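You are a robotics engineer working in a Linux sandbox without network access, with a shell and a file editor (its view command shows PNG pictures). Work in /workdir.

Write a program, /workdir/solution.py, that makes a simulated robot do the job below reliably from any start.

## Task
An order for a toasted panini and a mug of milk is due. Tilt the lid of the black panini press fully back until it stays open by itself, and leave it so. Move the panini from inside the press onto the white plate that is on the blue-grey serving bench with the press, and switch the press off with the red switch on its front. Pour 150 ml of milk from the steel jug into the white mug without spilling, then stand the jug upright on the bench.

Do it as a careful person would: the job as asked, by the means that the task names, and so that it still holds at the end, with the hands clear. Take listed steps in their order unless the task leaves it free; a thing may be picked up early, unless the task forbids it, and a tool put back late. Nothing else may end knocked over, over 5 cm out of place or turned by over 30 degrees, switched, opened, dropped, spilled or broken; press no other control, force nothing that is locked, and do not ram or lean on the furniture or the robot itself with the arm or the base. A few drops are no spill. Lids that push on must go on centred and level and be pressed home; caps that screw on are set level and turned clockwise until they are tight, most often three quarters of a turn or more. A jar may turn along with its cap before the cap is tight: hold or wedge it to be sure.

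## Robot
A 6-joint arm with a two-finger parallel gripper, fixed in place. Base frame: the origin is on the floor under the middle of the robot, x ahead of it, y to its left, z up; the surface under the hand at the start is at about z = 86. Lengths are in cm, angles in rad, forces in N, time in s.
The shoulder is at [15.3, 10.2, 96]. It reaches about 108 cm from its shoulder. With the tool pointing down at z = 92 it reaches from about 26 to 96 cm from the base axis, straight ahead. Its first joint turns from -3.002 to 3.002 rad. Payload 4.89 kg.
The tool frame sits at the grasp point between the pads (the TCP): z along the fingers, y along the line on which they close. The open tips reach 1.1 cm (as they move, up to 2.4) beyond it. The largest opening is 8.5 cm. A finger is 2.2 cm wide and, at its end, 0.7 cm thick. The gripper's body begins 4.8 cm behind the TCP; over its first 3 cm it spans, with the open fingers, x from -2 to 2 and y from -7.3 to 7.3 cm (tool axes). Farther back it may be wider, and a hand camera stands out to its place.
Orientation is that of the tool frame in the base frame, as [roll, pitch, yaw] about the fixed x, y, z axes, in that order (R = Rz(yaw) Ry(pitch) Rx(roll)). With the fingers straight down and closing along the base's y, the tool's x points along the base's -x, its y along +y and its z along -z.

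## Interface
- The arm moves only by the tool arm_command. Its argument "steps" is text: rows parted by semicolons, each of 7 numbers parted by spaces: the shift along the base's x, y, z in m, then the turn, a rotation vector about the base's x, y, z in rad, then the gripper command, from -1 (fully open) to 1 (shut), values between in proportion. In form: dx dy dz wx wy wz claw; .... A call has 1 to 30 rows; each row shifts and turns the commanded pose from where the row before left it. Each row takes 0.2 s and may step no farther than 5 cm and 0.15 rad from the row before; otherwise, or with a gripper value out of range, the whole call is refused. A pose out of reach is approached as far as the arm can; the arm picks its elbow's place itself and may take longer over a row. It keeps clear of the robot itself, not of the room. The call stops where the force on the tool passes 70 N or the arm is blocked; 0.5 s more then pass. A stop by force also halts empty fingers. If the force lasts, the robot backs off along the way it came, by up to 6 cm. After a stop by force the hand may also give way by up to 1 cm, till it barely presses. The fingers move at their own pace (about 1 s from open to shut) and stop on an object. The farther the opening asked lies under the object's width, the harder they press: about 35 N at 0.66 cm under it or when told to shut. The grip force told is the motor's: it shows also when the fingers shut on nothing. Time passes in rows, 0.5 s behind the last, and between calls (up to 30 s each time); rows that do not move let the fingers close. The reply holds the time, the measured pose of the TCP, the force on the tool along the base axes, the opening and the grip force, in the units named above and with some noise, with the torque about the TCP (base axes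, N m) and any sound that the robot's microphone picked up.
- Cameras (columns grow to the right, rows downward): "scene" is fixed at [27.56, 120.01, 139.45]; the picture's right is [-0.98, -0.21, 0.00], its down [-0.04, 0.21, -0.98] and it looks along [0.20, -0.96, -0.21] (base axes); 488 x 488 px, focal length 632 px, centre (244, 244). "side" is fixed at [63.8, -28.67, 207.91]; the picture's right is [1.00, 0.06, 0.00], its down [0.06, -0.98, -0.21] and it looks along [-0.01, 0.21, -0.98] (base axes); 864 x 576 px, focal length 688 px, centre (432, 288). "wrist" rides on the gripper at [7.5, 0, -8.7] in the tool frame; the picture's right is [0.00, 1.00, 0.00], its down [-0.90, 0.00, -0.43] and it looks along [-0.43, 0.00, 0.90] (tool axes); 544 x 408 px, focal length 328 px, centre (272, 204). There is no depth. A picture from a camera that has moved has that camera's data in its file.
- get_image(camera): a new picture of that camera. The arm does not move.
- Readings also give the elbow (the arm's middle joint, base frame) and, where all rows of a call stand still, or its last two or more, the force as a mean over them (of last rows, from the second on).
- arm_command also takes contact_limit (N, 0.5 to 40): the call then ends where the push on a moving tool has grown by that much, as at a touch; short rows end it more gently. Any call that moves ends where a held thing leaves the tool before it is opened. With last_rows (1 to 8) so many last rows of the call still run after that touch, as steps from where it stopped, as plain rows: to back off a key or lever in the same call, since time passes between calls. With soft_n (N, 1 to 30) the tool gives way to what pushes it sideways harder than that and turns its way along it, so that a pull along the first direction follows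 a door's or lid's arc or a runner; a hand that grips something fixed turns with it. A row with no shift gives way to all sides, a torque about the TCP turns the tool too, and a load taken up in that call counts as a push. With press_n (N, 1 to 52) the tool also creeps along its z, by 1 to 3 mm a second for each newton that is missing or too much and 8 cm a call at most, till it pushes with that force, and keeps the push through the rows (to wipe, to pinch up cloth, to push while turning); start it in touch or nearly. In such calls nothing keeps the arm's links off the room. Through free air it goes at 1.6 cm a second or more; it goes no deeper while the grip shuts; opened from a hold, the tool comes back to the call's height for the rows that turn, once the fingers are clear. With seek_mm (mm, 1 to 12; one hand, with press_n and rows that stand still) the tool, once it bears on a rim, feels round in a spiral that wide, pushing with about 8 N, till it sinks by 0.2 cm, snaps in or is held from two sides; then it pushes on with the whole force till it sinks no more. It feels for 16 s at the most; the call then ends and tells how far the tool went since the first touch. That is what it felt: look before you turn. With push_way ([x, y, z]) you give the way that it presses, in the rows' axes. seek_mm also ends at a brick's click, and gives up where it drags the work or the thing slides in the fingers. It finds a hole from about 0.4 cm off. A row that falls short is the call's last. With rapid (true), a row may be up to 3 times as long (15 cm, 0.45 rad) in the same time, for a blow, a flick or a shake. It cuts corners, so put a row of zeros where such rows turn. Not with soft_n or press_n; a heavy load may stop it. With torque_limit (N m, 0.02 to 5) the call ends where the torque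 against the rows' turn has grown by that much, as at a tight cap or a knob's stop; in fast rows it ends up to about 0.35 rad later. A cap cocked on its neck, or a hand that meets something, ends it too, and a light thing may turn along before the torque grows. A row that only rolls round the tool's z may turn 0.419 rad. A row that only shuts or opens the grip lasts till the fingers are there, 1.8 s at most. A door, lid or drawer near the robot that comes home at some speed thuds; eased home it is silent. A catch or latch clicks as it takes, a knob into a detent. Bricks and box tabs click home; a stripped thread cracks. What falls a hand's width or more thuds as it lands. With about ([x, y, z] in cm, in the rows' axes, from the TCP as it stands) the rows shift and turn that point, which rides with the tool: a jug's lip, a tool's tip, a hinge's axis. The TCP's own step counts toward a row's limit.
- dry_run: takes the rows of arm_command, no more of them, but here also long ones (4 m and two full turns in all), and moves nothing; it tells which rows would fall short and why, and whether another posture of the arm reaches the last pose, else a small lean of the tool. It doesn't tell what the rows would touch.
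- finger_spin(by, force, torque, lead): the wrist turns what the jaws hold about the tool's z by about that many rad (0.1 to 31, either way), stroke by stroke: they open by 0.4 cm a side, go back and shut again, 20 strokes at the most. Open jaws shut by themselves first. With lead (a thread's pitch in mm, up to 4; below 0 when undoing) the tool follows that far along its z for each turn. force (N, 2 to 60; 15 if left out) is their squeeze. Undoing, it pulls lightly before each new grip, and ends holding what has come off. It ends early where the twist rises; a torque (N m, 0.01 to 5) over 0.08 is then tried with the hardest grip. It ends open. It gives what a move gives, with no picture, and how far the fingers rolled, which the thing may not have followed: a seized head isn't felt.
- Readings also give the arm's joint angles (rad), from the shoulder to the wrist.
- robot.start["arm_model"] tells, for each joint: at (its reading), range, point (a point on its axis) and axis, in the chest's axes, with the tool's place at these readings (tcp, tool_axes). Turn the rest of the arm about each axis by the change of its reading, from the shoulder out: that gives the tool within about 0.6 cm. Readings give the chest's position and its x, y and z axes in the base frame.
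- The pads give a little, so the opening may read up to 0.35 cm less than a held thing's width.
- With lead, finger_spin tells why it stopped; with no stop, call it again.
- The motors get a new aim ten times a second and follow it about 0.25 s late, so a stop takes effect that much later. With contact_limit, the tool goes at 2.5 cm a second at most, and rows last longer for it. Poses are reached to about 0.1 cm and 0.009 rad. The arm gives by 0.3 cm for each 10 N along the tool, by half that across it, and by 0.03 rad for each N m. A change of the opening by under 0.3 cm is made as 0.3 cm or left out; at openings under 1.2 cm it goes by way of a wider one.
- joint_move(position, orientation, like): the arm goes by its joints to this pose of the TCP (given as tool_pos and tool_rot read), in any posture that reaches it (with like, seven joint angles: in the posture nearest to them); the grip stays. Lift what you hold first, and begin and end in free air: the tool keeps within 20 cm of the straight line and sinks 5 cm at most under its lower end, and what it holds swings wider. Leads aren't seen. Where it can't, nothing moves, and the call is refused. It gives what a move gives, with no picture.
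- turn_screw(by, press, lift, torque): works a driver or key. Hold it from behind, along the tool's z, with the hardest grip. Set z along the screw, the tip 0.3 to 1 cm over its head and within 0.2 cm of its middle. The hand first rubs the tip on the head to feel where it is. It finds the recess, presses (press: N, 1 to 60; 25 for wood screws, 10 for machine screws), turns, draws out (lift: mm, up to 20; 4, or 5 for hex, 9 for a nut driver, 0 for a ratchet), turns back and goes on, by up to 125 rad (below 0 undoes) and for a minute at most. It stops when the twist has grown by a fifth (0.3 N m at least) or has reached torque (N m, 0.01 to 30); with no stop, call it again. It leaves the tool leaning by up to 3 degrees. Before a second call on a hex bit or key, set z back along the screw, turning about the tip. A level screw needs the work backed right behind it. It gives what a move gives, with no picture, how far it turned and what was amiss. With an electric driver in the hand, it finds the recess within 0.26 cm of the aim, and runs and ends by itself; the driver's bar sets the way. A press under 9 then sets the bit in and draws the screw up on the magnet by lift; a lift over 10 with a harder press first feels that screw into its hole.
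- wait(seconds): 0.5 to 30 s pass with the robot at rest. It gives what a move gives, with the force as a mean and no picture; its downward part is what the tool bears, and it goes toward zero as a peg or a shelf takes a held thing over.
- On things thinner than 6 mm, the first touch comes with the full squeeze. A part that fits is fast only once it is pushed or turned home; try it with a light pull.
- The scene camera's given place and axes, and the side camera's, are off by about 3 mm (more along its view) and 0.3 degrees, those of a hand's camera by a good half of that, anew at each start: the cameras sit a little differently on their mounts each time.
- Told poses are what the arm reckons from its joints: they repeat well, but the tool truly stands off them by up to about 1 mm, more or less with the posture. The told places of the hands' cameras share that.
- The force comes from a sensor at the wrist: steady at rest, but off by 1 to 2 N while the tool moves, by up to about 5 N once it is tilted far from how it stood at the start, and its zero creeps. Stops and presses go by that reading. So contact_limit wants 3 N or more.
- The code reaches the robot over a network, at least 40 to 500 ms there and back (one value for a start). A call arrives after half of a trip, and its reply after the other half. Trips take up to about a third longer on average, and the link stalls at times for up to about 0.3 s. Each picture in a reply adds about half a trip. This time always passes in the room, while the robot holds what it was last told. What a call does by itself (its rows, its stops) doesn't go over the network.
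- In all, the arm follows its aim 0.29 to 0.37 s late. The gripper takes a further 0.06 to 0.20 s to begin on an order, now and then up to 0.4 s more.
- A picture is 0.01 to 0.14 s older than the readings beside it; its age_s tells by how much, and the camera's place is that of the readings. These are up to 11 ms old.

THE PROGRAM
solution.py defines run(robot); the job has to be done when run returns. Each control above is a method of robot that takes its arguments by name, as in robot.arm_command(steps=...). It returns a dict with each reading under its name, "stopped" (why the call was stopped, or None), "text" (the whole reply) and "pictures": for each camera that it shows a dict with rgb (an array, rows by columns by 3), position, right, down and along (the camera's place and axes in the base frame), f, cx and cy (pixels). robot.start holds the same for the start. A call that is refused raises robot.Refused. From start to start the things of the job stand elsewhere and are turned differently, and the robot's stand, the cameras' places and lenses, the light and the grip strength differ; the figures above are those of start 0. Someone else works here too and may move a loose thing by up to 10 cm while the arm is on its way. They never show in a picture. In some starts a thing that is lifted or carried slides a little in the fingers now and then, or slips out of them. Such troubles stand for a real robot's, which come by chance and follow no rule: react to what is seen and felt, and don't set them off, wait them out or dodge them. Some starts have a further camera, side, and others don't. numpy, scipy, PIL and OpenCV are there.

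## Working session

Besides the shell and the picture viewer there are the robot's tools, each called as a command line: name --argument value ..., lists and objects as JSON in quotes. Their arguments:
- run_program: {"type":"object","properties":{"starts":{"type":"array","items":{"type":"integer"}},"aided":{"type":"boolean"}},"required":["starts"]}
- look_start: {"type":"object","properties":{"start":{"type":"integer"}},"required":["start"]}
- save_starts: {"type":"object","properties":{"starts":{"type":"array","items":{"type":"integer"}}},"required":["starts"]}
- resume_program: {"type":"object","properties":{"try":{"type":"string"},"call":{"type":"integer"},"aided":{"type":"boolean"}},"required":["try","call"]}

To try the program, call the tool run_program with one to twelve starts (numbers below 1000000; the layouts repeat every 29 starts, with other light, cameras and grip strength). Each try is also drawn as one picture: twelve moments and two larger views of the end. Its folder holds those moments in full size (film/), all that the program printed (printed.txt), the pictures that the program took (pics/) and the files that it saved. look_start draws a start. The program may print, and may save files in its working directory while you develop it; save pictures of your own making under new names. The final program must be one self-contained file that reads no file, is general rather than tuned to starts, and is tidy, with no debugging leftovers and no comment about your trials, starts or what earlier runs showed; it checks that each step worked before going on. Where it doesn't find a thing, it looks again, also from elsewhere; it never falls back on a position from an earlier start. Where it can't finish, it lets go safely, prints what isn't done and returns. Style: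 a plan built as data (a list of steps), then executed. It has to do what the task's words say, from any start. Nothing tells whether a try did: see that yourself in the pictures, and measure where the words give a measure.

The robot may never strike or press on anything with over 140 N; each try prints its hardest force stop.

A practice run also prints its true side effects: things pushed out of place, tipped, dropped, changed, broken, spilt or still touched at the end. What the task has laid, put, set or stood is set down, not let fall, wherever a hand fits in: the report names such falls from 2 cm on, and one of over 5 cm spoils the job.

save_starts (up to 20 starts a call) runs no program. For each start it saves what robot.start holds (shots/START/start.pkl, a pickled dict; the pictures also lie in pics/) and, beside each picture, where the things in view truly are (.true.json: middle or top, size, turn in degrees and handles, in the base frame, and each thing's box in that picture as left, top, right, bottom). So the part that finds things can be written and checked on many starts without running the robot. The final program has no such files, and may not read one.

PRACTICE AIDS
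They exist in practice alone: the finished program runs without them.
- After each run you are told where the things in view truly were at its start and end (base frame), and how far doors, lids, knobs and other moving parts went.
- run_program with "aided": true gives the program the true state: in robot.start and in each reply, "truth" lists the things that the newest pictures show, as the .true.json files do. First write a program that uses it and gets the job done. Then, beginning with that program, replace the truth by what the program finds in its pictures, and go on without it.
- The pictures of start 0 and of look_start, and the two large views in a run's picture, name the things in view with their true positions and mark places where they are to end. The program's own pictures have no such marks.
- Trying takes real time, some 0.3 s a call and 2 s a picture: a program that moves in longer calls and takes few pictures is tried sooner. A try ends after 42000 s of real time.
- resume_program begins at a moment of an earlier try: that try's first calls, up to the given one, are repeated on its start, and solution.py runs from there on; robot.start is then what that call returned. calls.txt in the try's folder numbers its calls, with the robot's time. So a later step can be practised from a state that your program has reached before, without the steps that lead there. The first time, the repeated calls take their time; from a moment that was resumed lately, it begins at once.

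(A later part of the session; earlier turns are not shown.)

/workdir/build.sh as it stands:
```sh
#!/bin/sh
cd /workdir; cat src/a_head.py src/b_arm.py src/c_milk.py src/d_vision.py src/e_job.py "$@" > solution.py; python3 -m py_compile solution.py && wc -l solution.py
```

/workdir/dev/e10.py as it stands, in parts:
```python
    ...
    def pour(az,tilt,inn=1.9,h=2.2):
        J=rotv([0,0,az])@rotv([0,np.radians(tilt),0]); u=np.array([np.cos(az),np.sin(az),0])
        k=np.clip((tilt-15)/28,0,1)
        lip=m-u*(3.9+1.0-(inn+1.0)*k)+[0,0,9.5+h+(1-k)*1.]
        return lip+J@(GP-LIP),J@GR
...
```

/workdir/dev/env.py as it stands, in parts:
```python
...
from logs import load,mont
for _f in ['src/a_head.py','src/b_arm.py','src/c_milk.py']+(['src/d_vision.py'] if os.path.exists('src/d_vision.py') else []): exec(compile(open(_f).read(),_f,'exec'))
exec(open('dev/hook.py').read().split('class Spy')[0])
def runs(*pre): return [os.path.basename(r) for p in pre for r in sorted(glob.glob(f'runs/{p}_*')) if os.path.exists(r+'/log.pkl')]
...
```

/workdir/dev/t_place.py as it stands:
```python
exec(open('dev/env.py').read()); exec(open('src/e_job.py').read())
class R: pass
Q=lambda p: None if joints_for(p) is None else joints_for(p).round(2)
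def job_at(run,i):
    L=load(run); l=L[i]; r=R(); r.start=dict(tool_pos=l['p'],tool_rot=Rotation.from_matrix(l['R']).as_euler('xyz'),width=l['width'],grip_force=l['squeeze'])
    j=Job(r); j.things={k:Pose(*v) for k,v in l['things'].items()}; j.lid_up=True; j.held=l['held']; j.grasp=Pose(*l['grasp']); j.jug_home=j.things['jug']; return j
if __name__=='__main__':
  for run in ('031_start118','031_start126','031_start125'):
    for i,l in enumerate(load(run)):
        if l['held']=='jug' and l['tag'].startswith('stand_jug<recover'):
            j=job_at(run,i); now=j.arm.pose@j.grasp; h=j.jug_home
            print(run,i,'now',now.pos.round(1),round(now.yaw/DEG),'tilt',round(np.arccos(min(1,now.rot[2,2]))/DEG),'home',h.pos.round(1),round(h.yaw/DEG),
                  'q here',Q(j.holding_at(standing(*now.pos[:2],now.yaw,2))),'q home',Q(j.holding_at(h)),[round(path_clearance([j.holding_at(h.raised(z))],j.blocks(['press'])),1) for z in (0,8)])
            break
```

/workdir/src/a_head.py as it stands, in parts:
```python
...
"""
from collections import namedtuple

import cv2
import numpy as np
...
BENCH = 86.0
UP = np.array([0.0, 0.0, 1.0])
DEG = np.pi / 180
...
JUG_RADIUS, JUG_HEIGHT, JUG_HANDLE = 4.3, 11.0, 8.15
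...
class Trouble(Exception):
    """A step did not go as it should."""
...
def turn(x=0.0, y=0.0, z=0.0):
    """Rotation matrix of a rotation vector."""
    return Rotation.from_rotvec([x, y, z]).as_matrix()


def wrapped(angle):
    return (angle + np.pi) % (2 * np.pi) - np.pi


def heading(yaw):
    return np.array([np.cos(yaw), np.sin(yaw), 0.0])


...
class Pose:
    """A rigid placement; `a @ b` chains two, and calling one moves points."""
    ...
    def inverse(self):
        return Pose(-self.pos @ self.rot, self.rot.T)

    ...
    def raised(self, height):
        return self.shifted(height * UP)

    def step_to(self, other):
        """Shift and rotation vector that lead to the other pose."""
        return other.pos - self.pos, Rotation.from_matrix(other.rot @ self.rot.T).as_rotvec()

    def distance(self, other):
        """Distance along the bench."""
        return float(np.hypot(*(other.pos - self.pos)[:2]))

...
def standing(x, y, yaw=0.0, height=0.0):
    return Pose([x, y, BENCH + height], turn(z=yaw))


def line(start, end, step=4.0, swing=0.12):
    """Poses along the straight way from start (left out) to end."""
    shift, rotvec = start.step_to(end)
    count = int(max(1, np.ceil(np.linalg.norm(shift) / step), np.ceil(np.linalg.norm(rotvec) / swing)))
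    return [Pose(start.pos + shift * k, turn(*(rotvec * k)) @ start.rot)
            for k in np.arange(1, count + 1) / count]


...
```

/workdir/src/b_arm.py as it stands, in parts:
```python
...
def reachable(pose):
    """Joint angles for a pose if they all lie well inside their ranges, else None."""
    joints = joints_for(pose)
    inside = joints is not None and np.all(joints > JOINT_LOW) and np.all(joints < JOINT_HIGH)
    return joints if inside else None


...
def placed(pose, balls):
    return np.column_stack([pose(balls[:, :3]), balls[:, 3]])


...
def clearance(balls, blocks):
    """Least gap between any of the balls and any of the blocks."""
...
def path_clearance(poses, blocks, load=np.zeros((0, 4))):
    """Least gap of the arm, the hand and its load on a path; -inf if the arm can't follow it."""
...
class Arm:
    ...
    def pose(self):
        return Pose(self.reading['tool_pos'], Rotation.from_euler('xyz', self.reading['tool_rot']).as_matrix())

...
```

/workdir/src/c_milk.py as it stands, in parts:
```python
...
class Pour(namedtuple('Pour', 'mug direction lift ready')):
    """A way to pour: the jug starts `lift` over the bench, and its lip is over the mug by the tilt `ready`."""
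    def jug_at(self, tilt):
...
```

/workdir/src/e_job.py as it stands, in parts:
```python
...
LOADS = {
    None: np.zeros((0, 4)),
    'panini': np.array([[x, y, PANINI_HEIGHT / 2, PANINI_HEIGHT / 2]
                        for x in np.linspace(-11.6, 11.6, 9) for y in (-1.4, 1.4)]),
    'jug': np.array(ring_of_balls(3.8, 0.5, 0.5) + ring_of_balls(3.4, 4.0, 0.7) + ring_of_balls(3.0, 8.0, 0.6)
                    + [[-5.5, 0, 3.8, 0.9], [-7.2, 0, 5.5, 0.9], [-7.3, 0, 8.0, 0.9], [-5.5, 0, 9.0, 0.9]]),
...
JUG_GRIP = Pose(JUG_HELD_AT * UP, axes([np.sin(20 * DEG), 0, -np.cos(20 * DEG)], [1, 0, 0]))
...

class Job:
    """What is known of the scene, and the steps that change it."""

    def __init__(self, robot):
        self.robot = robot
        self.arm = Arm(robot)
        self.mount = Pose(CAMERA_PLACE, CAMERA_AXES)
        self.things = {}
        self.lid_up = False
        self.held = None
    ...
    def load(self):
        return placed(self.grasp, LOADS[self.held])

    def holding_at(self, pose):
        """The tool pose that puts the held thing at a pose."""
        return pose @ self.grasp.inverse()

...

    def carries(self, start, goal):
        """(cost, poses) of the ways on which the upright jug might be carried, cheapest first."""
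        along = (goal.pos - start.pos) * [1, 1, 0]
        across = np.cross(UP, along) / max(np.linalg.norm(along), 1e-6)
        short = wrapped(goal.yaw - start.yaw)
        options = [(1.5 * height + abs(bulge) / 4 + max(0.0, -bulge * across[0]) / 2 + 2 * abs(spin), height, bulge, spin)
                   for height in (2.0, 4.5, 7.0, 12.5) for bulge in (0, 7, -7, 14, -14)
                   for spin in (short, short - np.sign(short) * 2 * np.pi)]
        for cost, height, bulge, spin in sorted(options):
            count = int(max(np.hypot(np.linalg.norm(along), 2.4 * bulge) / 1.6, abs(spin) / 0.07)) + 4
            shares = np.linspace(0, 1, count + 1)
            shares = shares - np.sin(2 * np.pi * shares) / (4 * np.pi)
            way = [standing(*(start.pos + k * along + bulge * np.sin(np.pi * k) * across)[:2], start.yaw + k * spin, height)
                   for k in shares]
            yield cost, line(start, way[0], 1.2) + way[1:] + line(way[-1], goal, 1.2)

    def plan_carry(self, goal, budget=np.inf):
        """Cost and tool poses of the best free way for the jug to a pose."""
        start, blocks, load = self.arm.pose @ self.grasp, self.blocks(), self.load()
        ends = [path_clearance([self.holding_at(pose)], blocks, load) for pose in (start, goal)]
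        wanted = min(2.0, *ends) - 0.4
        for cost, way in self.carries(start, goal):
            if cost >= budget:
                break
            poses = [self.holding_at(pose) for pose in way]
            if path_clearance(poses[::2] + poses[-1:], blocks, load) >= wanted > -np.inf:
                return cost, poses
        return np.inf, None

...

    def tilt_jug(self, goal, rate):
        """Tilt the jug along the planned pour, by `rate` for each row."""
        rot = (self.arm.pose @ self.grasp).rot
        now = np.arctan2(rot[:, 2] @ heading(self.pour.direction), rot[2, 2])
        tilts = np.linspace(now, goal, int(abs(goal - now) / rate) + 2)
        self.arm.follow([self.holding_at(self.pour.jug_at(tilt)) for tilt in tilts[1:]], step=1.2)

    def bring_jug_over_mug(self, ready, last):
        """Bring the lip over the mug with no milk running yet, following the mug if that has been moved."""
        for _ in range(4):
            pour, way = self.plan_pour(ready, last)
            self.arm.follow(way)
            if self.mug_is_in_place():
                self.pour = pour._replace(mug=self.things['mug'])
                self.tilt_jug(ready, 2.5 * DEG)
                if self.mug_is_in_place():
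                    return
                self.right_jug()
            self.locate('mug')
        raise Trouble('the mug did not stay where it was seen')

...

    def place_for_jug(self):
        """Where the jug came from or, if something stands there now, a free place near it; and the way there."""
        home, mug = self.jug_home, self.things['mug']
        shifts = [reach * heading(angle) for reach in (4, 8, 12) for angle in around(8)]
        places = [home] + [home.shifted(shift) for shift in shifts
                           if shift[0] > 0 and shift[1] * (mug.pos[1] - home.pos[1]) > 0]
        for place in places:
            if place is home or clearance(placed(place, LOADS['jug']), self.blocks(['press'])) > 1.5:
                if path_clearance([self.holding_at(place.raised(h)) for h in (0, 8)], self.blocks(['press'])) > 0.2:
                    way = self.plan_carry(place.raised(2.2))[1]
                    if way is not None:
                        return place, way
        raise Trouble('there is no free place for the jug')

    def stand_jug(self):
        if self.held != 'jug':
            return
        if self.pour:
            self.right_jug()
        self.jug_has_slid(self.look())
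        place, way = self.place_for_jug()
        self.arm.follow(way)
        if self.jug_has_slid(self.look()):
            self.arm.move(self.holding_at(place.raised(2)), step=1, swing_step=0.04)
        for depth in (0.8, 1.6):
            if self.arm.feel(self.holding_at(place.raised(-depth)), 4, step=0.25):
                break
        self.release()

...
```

```bash
cd /workdir && python3 - <<'EOF'
def sub(f,a,b):
    s=open(f).read(); assert s.count(a)==1,(f,a,s.count(a)); open(f,'w').write(s.replace(a,b))
def between(f,a,b,new):
    s=open(f).read(); i=s.index(a); j=s.index(b,i); open(f,'w').write(s[:i]+new+s[j:])
e='src/e_job.py'
between(e,'    def carries(self','    def plan_carry','')
sub(e,'self.carries(start, goal)','carries(start, goal)')
sub(e,'class Job:\n','''def carries(start, goal):
    """(cost, poses) of the ways on which the jug might be carried, cheapest first.

    A jug that hangs askew is righted at once or, as a second choice, along the way."""
    along = (goal.pos - start.pos) * [1, 1, 0]
    sideways = np.cross(UP, along) / max(np.linalg.norm(along), 1e-6)
    short = wrapped(goal.yaw - start.yaw)
    askew = standing(0, 0, start.yaw).step_to(start)[1] @ turn(z=start.yaw)
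    options = product((2.0, 4.5, 7.0, 12.5), (0, 7, -7, 14, -14), (short, short - np.copysign(2 * np.pi, short)),
                      (0, 1) if np.linalg.norm(askew) > 3 * DEG else (0,))

    def cost(option):
        height, bulge, spin, late = option
        return 1.5 * height + abs(bulge) / 4 + max(0.0, -bulge * sideways[0]) / 2 + 2 * abs(spin) + 4 * late

    for option in sorted(options, key=cost):
        height, bulge, spin, late = option
        count = int(max(np.hypot(np.linalg.norm(along), 2.4 * bulge) / 1.6, abs(spin) / 0.07)) + 4
        shares = np.linspace(0, 1, count + 1)
        way = []
        for share in shares - np.sin(2 * np.pi * shares) / (4 * np.pi):
            x, y, _ = start.pos + share * along + bulge * np.sin(np.pi * share) * sideways
            tilt = late * (1 - share) * askew
            base = standing(x, y, start.yaw + share * spin, height + JUG_RADIUS * np.sin(np.linalg.norm(tilt)))
            way.append(base @ Pose(rot=turn(*tilt)))
        yield cost(option), line(start, way[0], 1.2) + way[1:] + line(way[-1], goal, 1.2)


class Job:
''')
between(e,'    def tilt_jug(self','    def bring_jug_over_mug','''    def tilt_jug(self, goal, rate):
        """Tilt the jug along the planned pour, by `rate` for each row, as far as the arm can follow."""
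        rot = (self.arm.pose @ self.grasp).rot
        now = np.arctan2(rot[:, 2] @ heading(self.pour.direction), rot[2, 2])
        tilts = np.linspace(now, goal, int(abs(goal - now) / rate) + 2)[1:]
        ways = [[self.holding_at(self.pour.jug_at(tilt).raised(lift)) for tilt in tilts]
                for lift in ((0,) if goal > now else (0, 1, 2, 4, 6, 8))]
        ways = [list(takewhile(lambda pose: reachable(pose) is not None, way)) for way in ways]
        # On the way back after a slide, the hand may need more height to clear the mug.
        self.arm.follow(max(ways, key=lambda way: min(0.2, path_clearance(way, self.blocks(), self.load()))), step=1.2)

''')
between(e,'    def place_for_jug(self','    def stand_jug','''    def places_for_jug(self):
        """Where the jug came from, then other free places from which it could be taken again."""
        home, blocks = self.jug_home, self.blocks()
        if clearance(placed(home, LOADS['jug']), self.blocks(['utensils'])) > 1.0:
            yield home
        # The bench reaches at least as far as the things that stand on it.
        xs, ys, _ = np.transpose([home.pos, self.things['mug'].pos, self.things['plate'].pos])
        spots = [home.pos[:2], *product(min(xs) + np.arange(0, 25, 4), np.arange(max(ys), min(ys), -4))]
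        places = [standing(x, y, home.yaw + spin) for x, y in spots for spin in np.arange(-150, 181, 30) * DEG]
        for place in sorted(places, key=lambda place: place.distance(home) + 6 * abs(wrapped(place.yaw - home.yaw))):
            if clearance(placed(place, LOADS['jug']), blocks) > 3.0:
                if path_clearance([(place @ JUG_GRIP).raised(h) for h in (8, 0)], blocks) > 1.0:
                    yield place

    def way_to_stand_jug(self):
        """The first place for the jug that the hand can get it to, and the way there."""
        blocks = self.blocks(['utensils'])
        places = (place for place in self.places_for_jug()
                  if path_clearance([self.holding_at(place.raised(h)) for h in (8, 0)], blocks) > 0.2)
        for place in islice(places, 20):
            way = self.plan_carry(place.raised(2.2))[1]
            if way is not None:
                return place, way
        raise Trouble('there is no free place for the jug')

''')
sub(e,'self.place_for_jug()','self.way_to_stand_jug()')
sub('src/a_head.py','from collections import namedtuple\n','from collections import namedtuple\nfrom itertools import islice, product, takewhile\n')
EOF
cat > dev/t_place2.py <<'EOF'
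exec(open('dev/t_place.py').read().split("if __name__")[0])
rng=np.random.default_rng(int(sys.argv[1])); bad=0; n=0; T=[]; far=[]; low=[]
class FakeArm(Arm):
    def follow(s,poses,*a,**k):
        s.path+=poses
        if poses: p=poses[-1]; s.reading=dict(s.reading,tool_pos=p.pos,tool_rot=Rotation.from_matrix(p.rot).as_euler('xyz'))
for run in runs('025','027','031'):
    L=load(run); I=[i for i,l in enumerate(L) if l['tag'].startswith('mug_is_in_place')][:1]
    for i in I:
      for trial in range(4):
        j=job_at(run,i); j.arm.__class__=FakeArm; j.arm.path=[]; now=j.arm.pose@j.grasp
        if now.rot[2,2]<.99: continue
        pouring=trial%2
        if pouring:
            j.pour=Pour(j.things['mug'],now.yaw,now.pos[2]-BENCH,46*DEG); j.arm.follow([j.holding_at(j.pour.jug_at(rng.uniform(46,80)*DEG))]); j.arm.path=[]
        piv=rng.uniform(-45,5) if pouring else rng.uniform(-30,26); pads=Pose(7*UP)
        j.grasp=j.grasp@pads@Pose(rot=turn(y=piv*DEG))@Pose(-rng.uniform(0,2)*UP,turn(z=rng.uniform(-15,15)*DEG))@pads.inverse()
        t=time.time(); n+=1; c0=path_clearance([j.arm.pose],j.blocks(),j.load())
        if pouring:
            j.tilt_jug(0,3*DEG); c=path_clearance(j.arm.path,j.blocks(),j.load())
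            if c<0.15: low.append((run[9:],round(piv),round(c0,1),round(c,1)))
        try:
            place,way=j.way_to_stand_jug(); far.append(round(place.distance(j.jug_home)))
        except Trouble: bad+=1; print('BAD',run,trial,round(piv),(j.arm.pose@j.grasp).pos.round())
        T.append(time.time()-t)
print(n,'bad',bad,'time',np.round(np.percentile(T,[50,95,100]),2),'moved',[f for f in far if f],'low',low)
j=job_at('031_start118',52); p,w=j.way_to_stand_jug(); print(p.pos,p.yaw/DEG,len(w),[round(np.arccos(min(1,(q@j.grasp).rot[2,2]))/DEG) for q in w[::4]])
EOF
python3 dev/t_place2.py 1; python3 dev/t_place2.py 2
```

```text
124 bad 0 time [0.03 0.08 0.13] moved [2] low []
[33.73661446 16.46173515 86.        ] 150.0 42 [24, 24, 22, 20, 17, 13, 9, 6, 3, 1, 0]
124 bad 0 time [0.04 0.09 0.15] moved [] low []
[33.73661446 16.46173515 86.        ] 150.0 42 [24, 24, 22, 20, 17, 13, 9, 6, 3, 1, 0]
```

```bash
cd /workdir && ./build.sh dev/hook.py
```

```text
1506 solution.py
```

run_program --starts '[118,127,129,130,131,132,133,134,135,136,137,138]'

```text
start 118: the program ran to its end; ended at 261 s after 126 calls; force stops 0; side effects: none; picture: runs/032_start118/film.png
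truly, at the start (base frame, cm): panini press lid middle [90.4, -7.0, 97.9], turned to 11.5 degrees (shut 0.0, open 100.0); cheese panini middle [88.0, -7.0, 93.6], turned 0.0 degrees; side plate middle [43.5, -29.8, 87.0], turned 134.0 degrees; panini press switch middle [77.9, -18.0, 88.7], turned to 7.0 degrees (shut -7.0, open 7.0); steel milk jug middle [35.2, 15.6, 91.5], turned -26.0 degrees; mug middle [44.2, 0.0, 90.7], turned 92.0 degrees; serving bench top [70.0, -58.3, 86.0], turned -90.0 degrees
truly, at the end (base frame, cm): panini press lid middle [107.8, -7.0, 106.1], turned to 100.0 degrees (shut 0.0, open 100.0); cheese panini middle [43.6, -29.6, 89.7], turned 0.0 degrees; side plate middle [43.5, -29.8, 87.0], turned 134.0 degrees; panini press switch middle [77.9, -18.0, 88.8], turned to -7.0 degrees (shut -7.0, open 7.0); steel milk jug middle [35.0, 15.8, 91.5], turned -26.0 degrees; mug middle [44.2, 0.0, 90.7], turned 92.0 degrees; serving bench top [70.0, -58.3, 86.0], turned -90.0 degrees; tongs middle [64.0, -8.6, 87.5], turned -90.0 degrees
truly, parts that move: panini press lid turns from 0 (shut) to 100 (open) degrees: 11.5 at the start, 11.5 to 100 on the way, 100 at the end; panini press switch turns from -7 (shut) to 7 (open) degrees: 7 at the start, -7 to 7 on the way, -7 at the end; spray bottle trigger turns from 0 (shut) to 20 (open) degrees: -0 at the start, -0 to -0 on the way, -0 at the end
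lies 0.91 |  squeeze_gently 87.5 (6.23, 5.0) | heard click 127.4 | measure jug 200.4 152.9 | poured to 78.2 205.6 7.75 22.8 | slid 209.3 7.75 [ 0.   -0.   -0.11] [ 0. -2.  5.] | slid 223.8 7.68 [-0.02 -0.   -0.23] [-0.  4. -4.] | measure mug 152.8 252.2 | The mug holds about 153 ml. | DONE 8

start 127: the program ran to its end; ended at 296 s after 126 calls; force stops 0; side effects: none; picture: runs/032_start127/film.png
truly, at the start (base frame, cm): panini press lid middle [90.4, -12.0, 97.9], turned to 11.5 degrees (shut 0.0, open 100.0); cheese panini middle [88.0, -12.0, 93.6], turned 0.0 degrees; side plate middle [38.7, -32.9, 87.0], turned -1.0 degrees; panini press switch middle [77.9, -23.0, 88.7], turned to 7.0 degrees (shut -7.0, open 7.0); steel milk jug middle [47.2, 15.5, 91.5], turned -147.0 degrees; mug middle [42.4, -4.4, 90.7], turned -96.0 degrees; serving bench top [70.0, -63.3, 86.0], turned -90.0 degrees
truly, at the end (base frame, cm): panini press lid middle [107.8, -12.0, 106.1], turned to 100.0 degrees (shut 0.0, open 100.0); cheese panini middle [38.8, -32.7, 89.7], turned 16.0 degrees; side plate middle [38.7, -32.9, 87.0], turned -1.0 degrees; panini press switch middle [77.9, -23.1, 88.8], turned to -7.0 degrees (shut -7.0, open 7.0); steel milk jug middle [47.3, 15.5, 91.5], turned -147.0 degrees; mug middle [42.4, -4.4, 90.7], turned -96.0 degrees; serving bench top [70.0, -63.3, 86.0], turned -90.0 degrees; tongs middle [64.0, -13.6, 87.5], turned -90.0 degrees; paper napkin middle [67.1, 20.8, 86.4], its own corners [[59.5, 29.2, 86.4], [58.7, 13.2, 86.4], [74.7, 12.4, 86.4], [75.5, 28.4, 86.4]], 100% lying open; paper napkin middle [67.7, 20.8, 86.2], its own corners [[60.0, 29.1, 86.2], [59.4, 13.1, 86.2], [75.4,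 12.5, 86.2], [76.0, 28.5, 86.2]], 100% lying open; paper napkin middle [67.4, 21.2, 86.3], its own corners [[59.3, 29.0, 86.3], [59.5, 13.0, 86.3], [75.5, 13.3, 86.3], [75.3, 29.3, 86.3]], 100% lying open; paper napkin middle [68.0, 21.2, 86.2], its own corners [[59.7, 28.9, 86.2], [60.3, 12.9, 86.2], [76.3, 13.5, 86.2], [75.7, 29.5, 86.2]], 100% lying open; napkin tray middle [68.0, 21.0, 87.1], turned -90.0 degrees
truly, parts that move: panini press lid turns from 0 (shut) to 100 (open) degrees: 11.5 at the start, 11.5 to 100 on the way, 100 at the end; panini press switch turns from -7 (shut) to 7 (open) degrees: 7 at the start, -7 to 7 on the way, -7 at the end; spray bottle trigger turns from 0 (shut) to 20 (open) degrees: -0 at the start, -0 to -0 on the way, -0 at the end
lies 0.93 |  squeeze_gently 92.3 (6.24, 6.9) | heard click 136.4 | measure jug 206.7 163.4 | poured to 77.3 224.3 7.74 33.9 | measure mug 153.4 287.2 | The mug holds about 153 ml. | DONE 8

start 129: the program ran to its end; ended at 246 s after 131 calls; force stops 0; side effects: none; picture: runs/032_start129/film.png
truly, at the start (base frame, cm): panini press lid middle [90.4, -7.0, 97.9], turned to 11.5 degrees (shut 0.0, open 100.0); cheese panini middle [88.0, -7.0, 93.6], turned 0.0 degrees; side plate middle [39.7, -22.0, 87.0], turned -157.0 degrees; panini press switch middle [77.9, -18.0, 88.7], turned to 7.0 degrees (shut -7.0, open 7.0); steel milk jug middle [35.4, 15.9, 91.5], turned 139.0 degrees; mug middle [42.9, -2.1, 90.7], turned 6.0 degrees; serving bench top [70.0, -58.3, 86.0], turned -90.0 degrees
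truly, at the end (base frame, cm): panini press lid middle [107.9, -6.9, 106.1], turned to 100.0 degrees (shut 0.0, open 100.0); cheese panini middle [39.5, -21.8, 89.7], turned 46.0 degrees; side plate middle [39.7, -22.0, 87.0], turned -157.0 degrees; panini press switch middle [78.0, -18.1, 88.8], turned to -7.0 degrees (shut -7.0, open 7.0); steel milk jug middle [35.8, 15.8, 91.5], turned 139.0 degrees; mug middle [42.9, -2.1, 90.7], turned 6.0 degrees; serving bench top [70.0, -58.3, 86.0], turned -90.0 degrees; tongs middle [64.0, -8.6, 87.5], turned -90.0 degrees
truly, parts that move: panini press lid turns from 0 (shut) to 100 (open) degrees: 11.5 at the start, 11.5 to 100 on the way, 100 at the end; panini press switch turns from -7 (shut) to 7 (open) degrees: 7 at the start, -7 to 7 on the way, -7 at the end; spray bottle trigger turns from 0 (shut) to 20 (open) degrees: -0 at the start, -0 to -0 on the way, -0 at the end
lies 0.92 |  squeeze_gently 78.9 (6.25, 4.7) | heard click 123.5 | measure jug 184.4 146.4 | poured to 81.0 190.9 7.76 21.8 | slid 209.9 7.69 [-0.01 -0.   -0.33] [ 0.  2. -3.] | measure mug 148.6 238.0 | The mug holds about 149 ml. | DONE 8

start 130: the program ran to its end; ended at 266 s after 139 calls; force stops 0; side effects: none; picture: runs/032_start130/film.png
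truly, at the start (base frame, cm): panini press lid middle [85.4, -12.0, 97.9], turned to 11.5 degrees (shut 0.0, open 100.0); cheese panini middle [83.0, -12.0, 93.6], turned 0.0 degrees; side plate middle [39.5, -35.7, 87.0], turned 16.0 degrees; panini press switch middle [72.9, -23.0, 88.7], turned to 7.0 degrees (shut -7.0, open 7.0); steel milk jug middle [35.3, 21.5, 91.5], turned -119.0 degrees; mug middle [37.7, -6.9, 90.7], turned -142.0 degrees; serving bench top [65.0, -63.3, 86.0], turned -90.0 degrees
truly, at the end (base frame, cm): panini press lid middle [102.8, -12.0, 106.1], turned to 100.0 degrees (shut 0.0, open 100.0); cheese panini middle [39.7, -35.8, 89.7], turned 1.0 degrees; side plate middle [39.5, -35.7, 87.0], turned 16.0 degrees; steel milk jug middle [35.3, 21.6, 91.5], turned -119.0 degrees; mug middle [37.7, -6.9, 90.7], turned -142.0 degrees; serving bench top [65.0, -63.3, 86.0], turned -90.0 degrees; tongs middle [59.0, -13.6, 87.5], turned -90.0 degrees; paper napkin middle [62.1, 20.8, 86.4], its own corners [[54.5, 29.2, 86.4], [53.7, 13.2, 86.4], [69.7, 12.4, 86.4], [70.5, 28.4, 86.4]], 100% lying open; paper napkin middle [62.7, 20.8, 86.2], its own corners [[55.0, 29.1, 86.2], [54.4, 13.1, 86.2], [70.4, 12.5, 86.2], [71.0, 28.5, 86.2]], 100% lying open; paper napkin middle [62.4, 21.2, 86.3], its own corners [[54.3, 29.0, 86.3], [54.5, 13.1, 86.3], [70.5, 13.3, 86.3], [70.3, 29.3, 86.3]], 100% lying open; paper napkin middle [63.0, 21.2, 86.2], its own corners [[54.7, 28.9, 86.2], [55.3, 12.9, 86.2], [71.3, 13.5, 86.2], [70.7, 29.5, 86.2]], 100% lying open; napkin tray middle [63.0, 21.0, 87.1], turned -90.0 degrees
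truly, parts that move: panini press lid turns from 0 (shut) to 100 (open) degrees: 11.5 at the start, 11.5 to 100 on the way, 100 at the end; panini press switch turns from -7 (shut) to 7 (open) degrees: 7 at the start, -7 to 7 on the way, -7 at the end; spray bottle trigger turns from 0 (shut) to 20 (open) degrees: -0 at the start, -0 to -0 on the way, -0 at the end
lies 0.93 |  squeeze_gently 90.7 (6.23, 5.6) | heard click 127.3 | measure jug 202.5 150.7 | poured to 77.9 204.3 7.78 18.4 | measure mug 148.6 258.4 | The mug holds about 149 ml. | DONE 8

start 131: the program ran to its end; ended at 342 s after 180 calls; force stops 0; side effects: none; picture: runs/032_start131/film.png
truly, at the start (base frame, cm): panini press lid middle [85.4, -7.0, 97.9], turned to 11.5 degrees (shut 0.0, open 100.0); cheese panini middle [83.0, -7.0, 93.6], turned 0.0 degrees; side plate middle [33.4, -26.6, 87.0], turned 162.0 degrees; panini press switch middle [72.9, -18.0, 88.7], turned to 7.0 degrees (shut -7.0, open 7.0); steel milk jug middle [28.3, 29.8, 91.5], turned 93.0 degrees; mug middle [40.4, -1.3, 90.7], turned -108.0 degrees; serving bench top [65.0, -58.3, 86.0], turned -90.0 degrees
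truly, at the end (base frame, cm): panini press lid middle [102.9, -7.0, 106.1], turned to 100.0 degrees (shut 0.0, open 100.0); cheese panini middle [33.2, -26.7, 89.7], turned 15.0 degrees; side plate middle [33.4, -26.6, 87.0], turned 162.0 degrees; steel milk jug middle [28.8, 29.8, 91.5], turned 92.0 degrees; mug middle [40.4, -1.4, 90.7], turned -108.0 degrees; serving bench top [65.0, -58.3, 86.0], turned -90.0 degrees; tongs middle [59.0, -8.6, 87.5], turned -90.0 degrees; paper napkin middle [62.1, 25.8, 86.4], its own corners [[54.5, 34.2, 86.4], [53.7, 18.2, 86.4], [69.7, 17.4, 86.4], [70.5, 33.4, 86.4]], 100% lying open; paper napkin middle [62.7, 25.8, 86.2], its own corners [[55.0, 34.1, 86.2], [54.4, 18.1, 86.2], [70.4, 17.5, 86.2], [71.0, 33.5, 86.2]], 100% lying open; paper napkin middle [62.4, 26.2, 86.3], its own corners [[54.3, 34.0, 86.3], [54.5, 18.1, 86.3], [70.5, 18.3, 86.3], [70.3, 34.3, 86.3]], 100% lying open
truly, parts that move: panini press lid turns from 0 (shut) to 100 (open) degrees: 11.5 at the start, 11.5 to 100 on the way, 100 at the end; panini press switch turns from -7 (shut) to 7 (open) degrees: 7 at the start, -7 to 7 on the way, -7 at the end; spray bottle trigger turns from 0 (shut) to 20 (open) degrees: -0 at the start, -0 to -0 on the way, -0 at the end
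lies 0.93 |  squeeze_gently 85.3 (6.24, 6.0) | heard click 122.7 | measure jug 197.7 145.8 | slid 177.1 7.69 [-0.02  0.   -0.45] [-0.  3. -2.] | pour the milk into the mug: the jug has slid in the fingers | slid 227.1 7.64 [ 0.5  -0.   -0.81] [  0. -33.  -0.] | pour the milk into the mug: the jug has slid in the fingers | slid 232.7 7.64 [-0.    0.    0.04] [ 0. -4. -0.] | poured to 78.7 288.6 7.77 33.1 | slid 302.5 7.73 [ 0.02  0.   -0.34] [ 0. -3. -0.] | measure mug 149.9 333.4 | The mug holds about 150 ml. | DONE 8

start 132: the program ran to its end; ended at 232 s after 122 calls; force stops 0; side effects: none; picture: runs/032_start132/film.png
truly, at the start (base frame, cm): panini press lid middle [90.4, -7.0, 97.9], turned to 11.5 degrees (shut 0.0, open 100.0); cheese panini middle [88.0, -7.0, 93.6], turned 0.0 degrees; side plate middle [36.3, -29.2, 87.0], turned 105.0 degrees; steel milk jug middle [43.9, 23.6, 91.5], turned 146.0 degrees; mug middle [34.4, 0.4, 90.7], turned -89.0 degrees; serving bench top [70.0, -58.3, 86.0], turned -90.0 degrees
truly, at the end (base frame, cm): panini press lid middle [107.9, -7.0, 106.1], turned to 100.0 degrees (shut 0.0, open 100.0); cheese panini middle [36.5, -29.0, 89.7], turned -29.0 degrees; side plate middle [36.3, -29.2, 87.0], turned 105.0 degrees; steel milk jug middle [44.1, 23.7, 91.5], turned 146.0 degrees; mug middle [34.4, 0.4, 90.7], turned -89.0 degrees; serving bench top [70.0, -58.3, 86.0], turned -90.0 degrees; tongs middle [64.0, -8.6, 87.5], turned -90.0 degrees
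truly, parts that move: panini press lid turns from 0 (shut) to 100 (open) degrees: 11.5 at the start, 11.5 to 100 on the way, 100 at the end; spray bottle trigger turns from 0 (shut) to 20 (open) degrees: -0 at the start, -0 to -0 on the way, -0 at the end; panini press switch turns from -7 (shut) to 7 (open) degrees: 7 at the start, -7 to 7 on the way, -7 at the end
lies 0.92 |  squeeze_gently 71.8 (6.25, 4.8) | heard click 109.0 | measure jug 193.5 131.3 | poured to 79.4 177.2 7.75 21.3 | measure mug 147.9 223.5 | The mug holds about 148 ml. | DONE 8

start 133: the program ran to its end; ended at 240 s after 131 calls; force stops 0; side effects: none; picture: runs/032_start133/film.png
truly, at the start (base frame, cm): panini press lid middle [90.4, -2.0, 97.9], turned to 11.5 degrees (shut 0.0, open 100.0); cheese panini middle [88.0, -2.0, 93.6], turned 0.0 degrees; side plate middle [41.6, -29.7, 87.0], turned 6.0 degrees; panini press switch middle [77.9, -13.0, 88.7], turned to 7.0 degrees (shut -7.0, open 7.0); steel milk jug middle [34.7, 10.5, 91.5], turned -85.0 degrees; mug middle [51.5, -10.3, 90.7], turned -10.0 degrees
truly, at the end (base frame, cm): panini press lid middle [107.8, -2.0, 106.1], turned to 100.0 degrees (shut 0.0, open 100.0); cheese panini middle [41.4, -29.8, 89.7], turned 15.0 degrees; side plate middle [41.6, -29.7, 87.0], turned 6.0 degrees; panini press switch middle [77.9, -13.0, 88.8], turned to -7.0 degrees (shut -7.0, open 7.0); steel milk jug middle [34.8, 10.6, 91.5], turned -85.0 degrees; mug middle [51.5, -10.3, 90.7], turned -10.0 degrees; tongs middle [64.0, -3.6, 87.5], turned -90.0 degrees; loyalty card middle [61.5, -25.5, 86.0], turned -87.0 degrees
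truly, parts that move: panini press lid turns from 0 (shut) to 100 (open) degrees: 11.5 at the start, 11.5 to 100 on the way, 100 at the end; panini press switch turns from -7 (shut) to 7 (open) degrees: 7 at the start, -7 to 7 on the way, -7 at the end; spray bottle trigger turns from 0 (shut) to 20 (open) degrees: -0 at the start, -0 to -0 on the way, -0 at the end
lies 0.93 |  squeeze_gently 82.9 (6.23, 6.6) | heard click 118.5 | measure jug 199.9 141.0 | poured to 78.3 185.9 7.75 35.0 | measure mug 146.9 232.0 | The mug holds about 147 ml. | DONE 8

start 134: the program ran to its end; ended at 252 s after 123 calls; force stops 0; side effects: none; picture: runs/032_start134/film.png
truly, at the start (base frame, cm): panini press lid middle [90.4, -7.0, 97.9], turned to 11.5 degrees (shut 0.0, open 100.0); cheese panini middle [88.0, -7.0, 93.6], turned 0.0 degrees; side plate middle [39.2, -32.5, 87.0], turned -170.0 degrees; panini press switch middle [77.9, -18.0, 88.7], turned to 7.0 degrees (shut -7.0, open 7.0); steel milk jug middle [45.9, 7.0, 91.5], turned -161.0 degrees; mug middle [41.6, -9.6, 90.7], turned 44.0 degrees; serving bench top [70.0, -58.3, 86.0], turned -90.0 degrees
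truly, at the end (base frame, cm): panini press lid middle [107.9, -7.0, 106.1], turned to 100.0 degrees (shut 0.0, open 100.0); cheese panini middle [39.4, -32.7, 89.7], turned -44.0 degrees; side plate middle [39.2, -32.5, 87.0], turned -170.0 degrees; panini press switch middle [78.0, -18.1, 88.8], turned to -7.0 degrees (shut -7.0, open 7.0); steel milk jug middle [46.0, 7.0, 91.5], turned -161.0 degrees; mug middle [41.6, -9.6, 90.7], turned 44.0 degrees; serving bench top [70.0, -58.3, 86.0], turned -90.0 degrees; tongs middle [64.0, -8.6, 87.5], turned -90.0 degrees
truly, parts that move: panini press lid turns from 0 (shut) to 100 (open) degrees: 11.5 at the start, 11.5 to 100 on the way, 100 at the end; panini press switch turns from -7 (shut) to 7 (open) degrees: 7 at the start, -7 to 7 on the way, -7 at the end; spray bottle trigger turns from 0 (shut) to 20 (open) degrees: -0 at the start, -0 to -0 on the way, -0 at the end
lies 0.93 |  squeeze_gently 71.2 (6.28, 4.3) | heard click 104.6 | measure jug 198.8 127.0 | poured to 78.5 185.2 7.76 32.0 | measure mug 149.2 244.6 | The mug holds about 149 ml. | DONE 8

start 135: the program ran to its end; ended at 258 s after 151 calls; force stops 0; side effects: none; picture: runs/032_start135/film.png
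truly, at the start (base frame, cm): panini press lid middle [90.4, -7.0, 97.9], turned to 11.5 degrees (shut 0.0, open 100.0); cheese panini middle [88.0, -7.0, 93.6], turned 0.0 degrees; side plate middle [45.0, -29.4, 87.0], turned 79.0 degrees; steel milk jug middle [32.4, -3.6, 91.5], turned -72.0 degrees; mug middle [53.5, -1.8, 90.7], turned 4.0 degrees; serving bench top [70.0, -58.3, 86.0], turned -90.0 degrees
truly, at the end (base frame, cm): panini press lid middle [107.8, -7.0, 106.1], turned to 100.0 degrees (shut 0.0, open 100.0); cheese panini middle [45.1, -29.3, 89.7], turned 0.0 degrees; side plate middle [45.0, -29.4, 87.0], turned 79.0 degrees; steel milk jug middle [32.6, -3.3, 91.5], turned -71.0 degrees; mug middle [53.5, -1.8, 90.7], turned 4.0 degrees; serving bench top [70.0, -58.3, 86.0], turned -90.0 degrees; tongs middle [64.0, -8.6, 87.5], turned -90.0 degrees
truly, parts that move: panini press lid turns from 0 (shut) to 100 (open) degrees: 11.5 at the start, 11.5 to 100 on the way, 100 at the end; spray bottle trigger turns from 0 (shut) to 20 (open) degrees: -0 at the start, -0 to -0 on the way, -0 at the end; panini press switch turns from -7 (shut) to 7 (open) degrees: 7 at the start, -7 to 7 on the way, -7 at the end
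move the panini onto the plate: the panini has moved | lean 6 [94.6 -8.7 91.8] | lies 0.91 |  squeeze_gently 96.6 (6.32, 5.4) | heard click 141.2 | measure jug 211.5 163.4 | poured to 76.5 205.7 7.76 41.8 | slid 219.4 7.68 [-0.01  0.   -0.26] [0. 1. 1.] | measure mug 154.4 250.5 | The mug holds about 154 ml. | DONE 8

start 136: the program ran to its end; ended at 256 s after 138 calls; force stops 0; side effects: none; picture: runs/032_start136/film.png
truly, at the start (base frame, cm): panini press lid middle [85.4, -12.0, 97.9], turned to 11.5 degrees (shut 0.0, open 100.0); cheese panini middle [83.0, -12.0, 93.6], turned 0.0 degrees; side plate middle [42.1, -38.5, 87.0], turned 81.0 degrees; panini press switch middle [72.9, -23.0, 88.7], turned to 7.0 degrees (shut -7.0, open 7.0); steel milk jug middle [36.2, 10.3, 91.5], turned 87.0 degrees; mug middle [44.9, -16.9, 90.7], turned 12.0 degrees; serving bench top [65.0, -63.3, 86.0], turned -90.0 degrees
truly, at the end (base frame, cm): panini press lid middle [102.9, -12.0, 106.1], turned to 100.0 degrees (shut 0.0, open 100.0); cheese panini middle [42.0, -38.3, 89.7], turned 16.0 degrees; side plate middle [42.1, -38.5, 87.0], turned 81.0 degrees; panini press switch middle [73.0, -23.1, 88.8], turned to -7.0 degrees (shut -7.0, open 7.0); steel milk jug middle [36.4, 10.2, 91.5], turned 87.0 degrees; mug middle [44.9, -16.9, 90.7], turned 12.0 degrees; serving bench top [65.0, -63.3, 86.0], turned -90.0 degrees; tongs middle [59.0, -13.6, 87.5], turned -90.0 degrees; paper napkin middle [62.1, 20.8, 86.4], its own corners [[54.5, 29.2, 86.4], [53.7, 13.2, 86.4], [69.7, 12.4, 86.4], [70.5, 28.4, 86.4]], 100% lying open; paper napkin middle [62.7, 20.8, 86.2], its own corners [[55.0, 29.1, 86.2], [54.4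, 13.1, 86.2], [70.4, 12.5, 86.2], [71.0, 28.5, 86.2]], 100% lying open; paper napkin middle [62.4, 21.2, 86.3], its own corners [[54.3, 29.0, 86.3], [54.5, 13.1, 86.3], [70.5, 13.3, 86.3], [70.3, 29.3, 86.3]], 100% lying open; paper napkin middle [63.0, 21.2, 86.2], its own corners [[54.7, 28.9, 86.2], [55.3, 12.9, 86.2], [71.3, 13.5, 86.2], [70.7, 29.5, 86.2]], 100% lying open; napkin tray middle [63.0, 21.0, 87.1], turned -90.0 degrees
truly, parts that move: panini press lid turns from 0 (shut) to 100 (open) degrees: 11.5 at the start, 11.5 to 100 on the way, 100 at the end; panini press switch turns from -7 (shut) to 7 (open) degrees: 7 at the start, -7 to 7 on the way, -7 at the end; spray bottle trigger turns from 0 (shut) to 20 (open) degrees: -0 at the start, -0 to -0 on the way, -0 at the end
lies -0.45 | move the panini onto the plate: the way down to the panini is not free | lies 0.93 |  squeeze_gently 96.8 (6.25, 5.2) | heard click 134.3 | measure jug 212.5 158.4 | poured to 76.4 202.5 7.76 38.8 | measure mug 150.8 248.6 | The mug holds about 151 ml. | DONE 8

start 137: the program ran to its end; ended at 249 s after 125 calls; force stops 0; side effects: none; picture: runs/032_start137/film.png
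truly, at the start (base frame, cm): panini press lid middle [95.4, -7.0, 97.9], turned to 11.5 degrees (shut 0.0, open 100.0); cheese panini middle [93.0, -7.0, 93.6], turned 0.0 degrees; side plate middle [47.2, -22.8, 87.0], turned 156.0 degrees; panini press switch middle [82.9, -18.0, 88.7], turned to 7.0 degrees (shut -7.0, open 7.0); steel milk jug middle [38.2, 28.9, 91.5], turned 52.0 degrees; mug middle [37.7, 8.6, 90.7], turned 42.0 degrees; serving bench top [75.0, -58.3, 86.0], turned -90.0 degrees
truly, at the end (base frame, cm): panini press lid middle [112.8, -7.0, 106.1], turned to 100.0 degrees (shut 0.0, open 100.0); cheese panini middle [47.3, -22.6, 89.7], turned 0.0 degrees; side plate middle [47.2, -22.8, 87.0], turned 156.0 degrees; panini press switch middle [83.0, -18.1, 88.8], turned to -7.0 degrees (shut -7.0, open 7.0); steel milk jug middle [38.1, 28.8, 91.5], turned 52.0 degrees; mug middle [37.7, 8.6, 90.7], turned 42.0 degrees; serving bench top [75.0, -58.3, 86.0], turned -90.0 degrees; tongs middle [69.0, -8.6, 87.5], turned -90.0 degrees
truly, parts that move: panini press lid turns from 0 (shut) to 100 (open) degrees: 11.5 at the start, 11.5 to 100 on the way, 100 at the end; panini press switch turns from -7 (shut) to 7 (open) degrees: 7 at the start, -7 to 7 on the way, -7 at the end; spray bottle trigger turns from 0 (shut) to 20 (open) degrees: -0 at the start, -0 to -0 on the way, -0 at the end
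lies 0.93 |  squeeze_gently 83.0 (6.23, 5.1) | heard click 123.2 | measure jug 200.4 147.8 | poured to 78.2 193.6 7.77 21.3 | measure mug 151.5 240.0 | The mug holds about 151 ml. | DONE 8

start 138: the program ran to its end; ended at 270 s after 128 calls; force stops 0; side effects: none; picture: runs/032_start138/film.png
truly, at the start (base frame, cm): panini press lid middle [95.4, -7.0, 97.9], turned to 11.5 degrees (shut 0.0, open 100.0); cheese panini middle [93.0, -7.0, 93.6], turned 0.0 degrees; side plate middle [43.6, -32.1, 87.0], turned 4.0 degrees; panini press switch middle [82.9, -18.0, 88.7], turned to 7.0 degrees (shut -7.0, open 7.0); steel milk jug middle [51.5, 29.7, 91.5], turned -3.0 degrees; mug middle [47.8, -4.5, 90.7], turned -28.0 degrees
truly, at the end (base frame, cm): panini press lid middle [112.8, -7.0, 106.1], turned to 100.0 degrees (shut 0.0, open 100.0); cheese panini middle [43.6, -31.8, 89.7], turned 16.0 degrees; side plate middle [43.6, -32.1, 87.0], turned 4.0 degrees; panini press switch middle [83.0, -18.1, 88.8], turned to -7.0 degrees (shut -7.0, open 7.0); steel milk jug middle [51.2, 29.9, 91.5], turned -4.0 degrees; mug middle [47.8, -4.5, 90.7], turned -28.0 degrees; tongs middle [69.0, -8.6, 87.5], turned -90.0 degrees
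truly, parts that move: panini press lid turns from 0 (shut) to 100 (open) degrees: 11.5 at the start, 11.5 to 100 on the way, 100 at the end; panini press switch turns from -7 (shut) to 7 (open) degrees: 7 at the start, -7 to 7 on the way, -7 at the end; spray bottle trigger turns from 0 (shut) to 20 (open) degrees: -0 at the start, -0 to -0 on the way, -0 at the end
lies 0.93 |  squeeze_gently 87.3 (6.24, 6.1) | heard click 130.9 | measure jug 186.5 157.0 | poured to 80.6 207.2 7.76 27.5 | slid 230.4 7.6 [-0.03  0.   -0.42] [0. 3. 6.] | measure mug 148.6 260.2 | The mug holds about 149 ml. | DONE 8
```

```bash
cd /workdir && cat build.sh && ./build.sh && wc -l solution.py src/* && awk 'length>120{print FILENAME": "FNR": "length}' solution.py
```

```text
#!/bin/sh
cd /workdir; cat src/a_head.py src/b_arm.py src/c_milk.py src/d_vision.py src/e_job.py "$@" > solution.py; python3 -m py_compile solution.py && wc -l solution.py
1425 solution.py
  1425 solution.py
   129 src/a_head.py
   191 src/b_arm.py
    43 src/c_milk.py
   369 src/d_vision.py
   693 src/e_job.py
  2850 total
solution.py: 396: 123
solution.py: 407: 122
solution.py: 611: 122
solution.py: 626: 121
solution.py: 635: 124
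solution.py: 642: 133
solution.py: 670: 138
solution.py: 677: 131
solution.py: 694: 122
```

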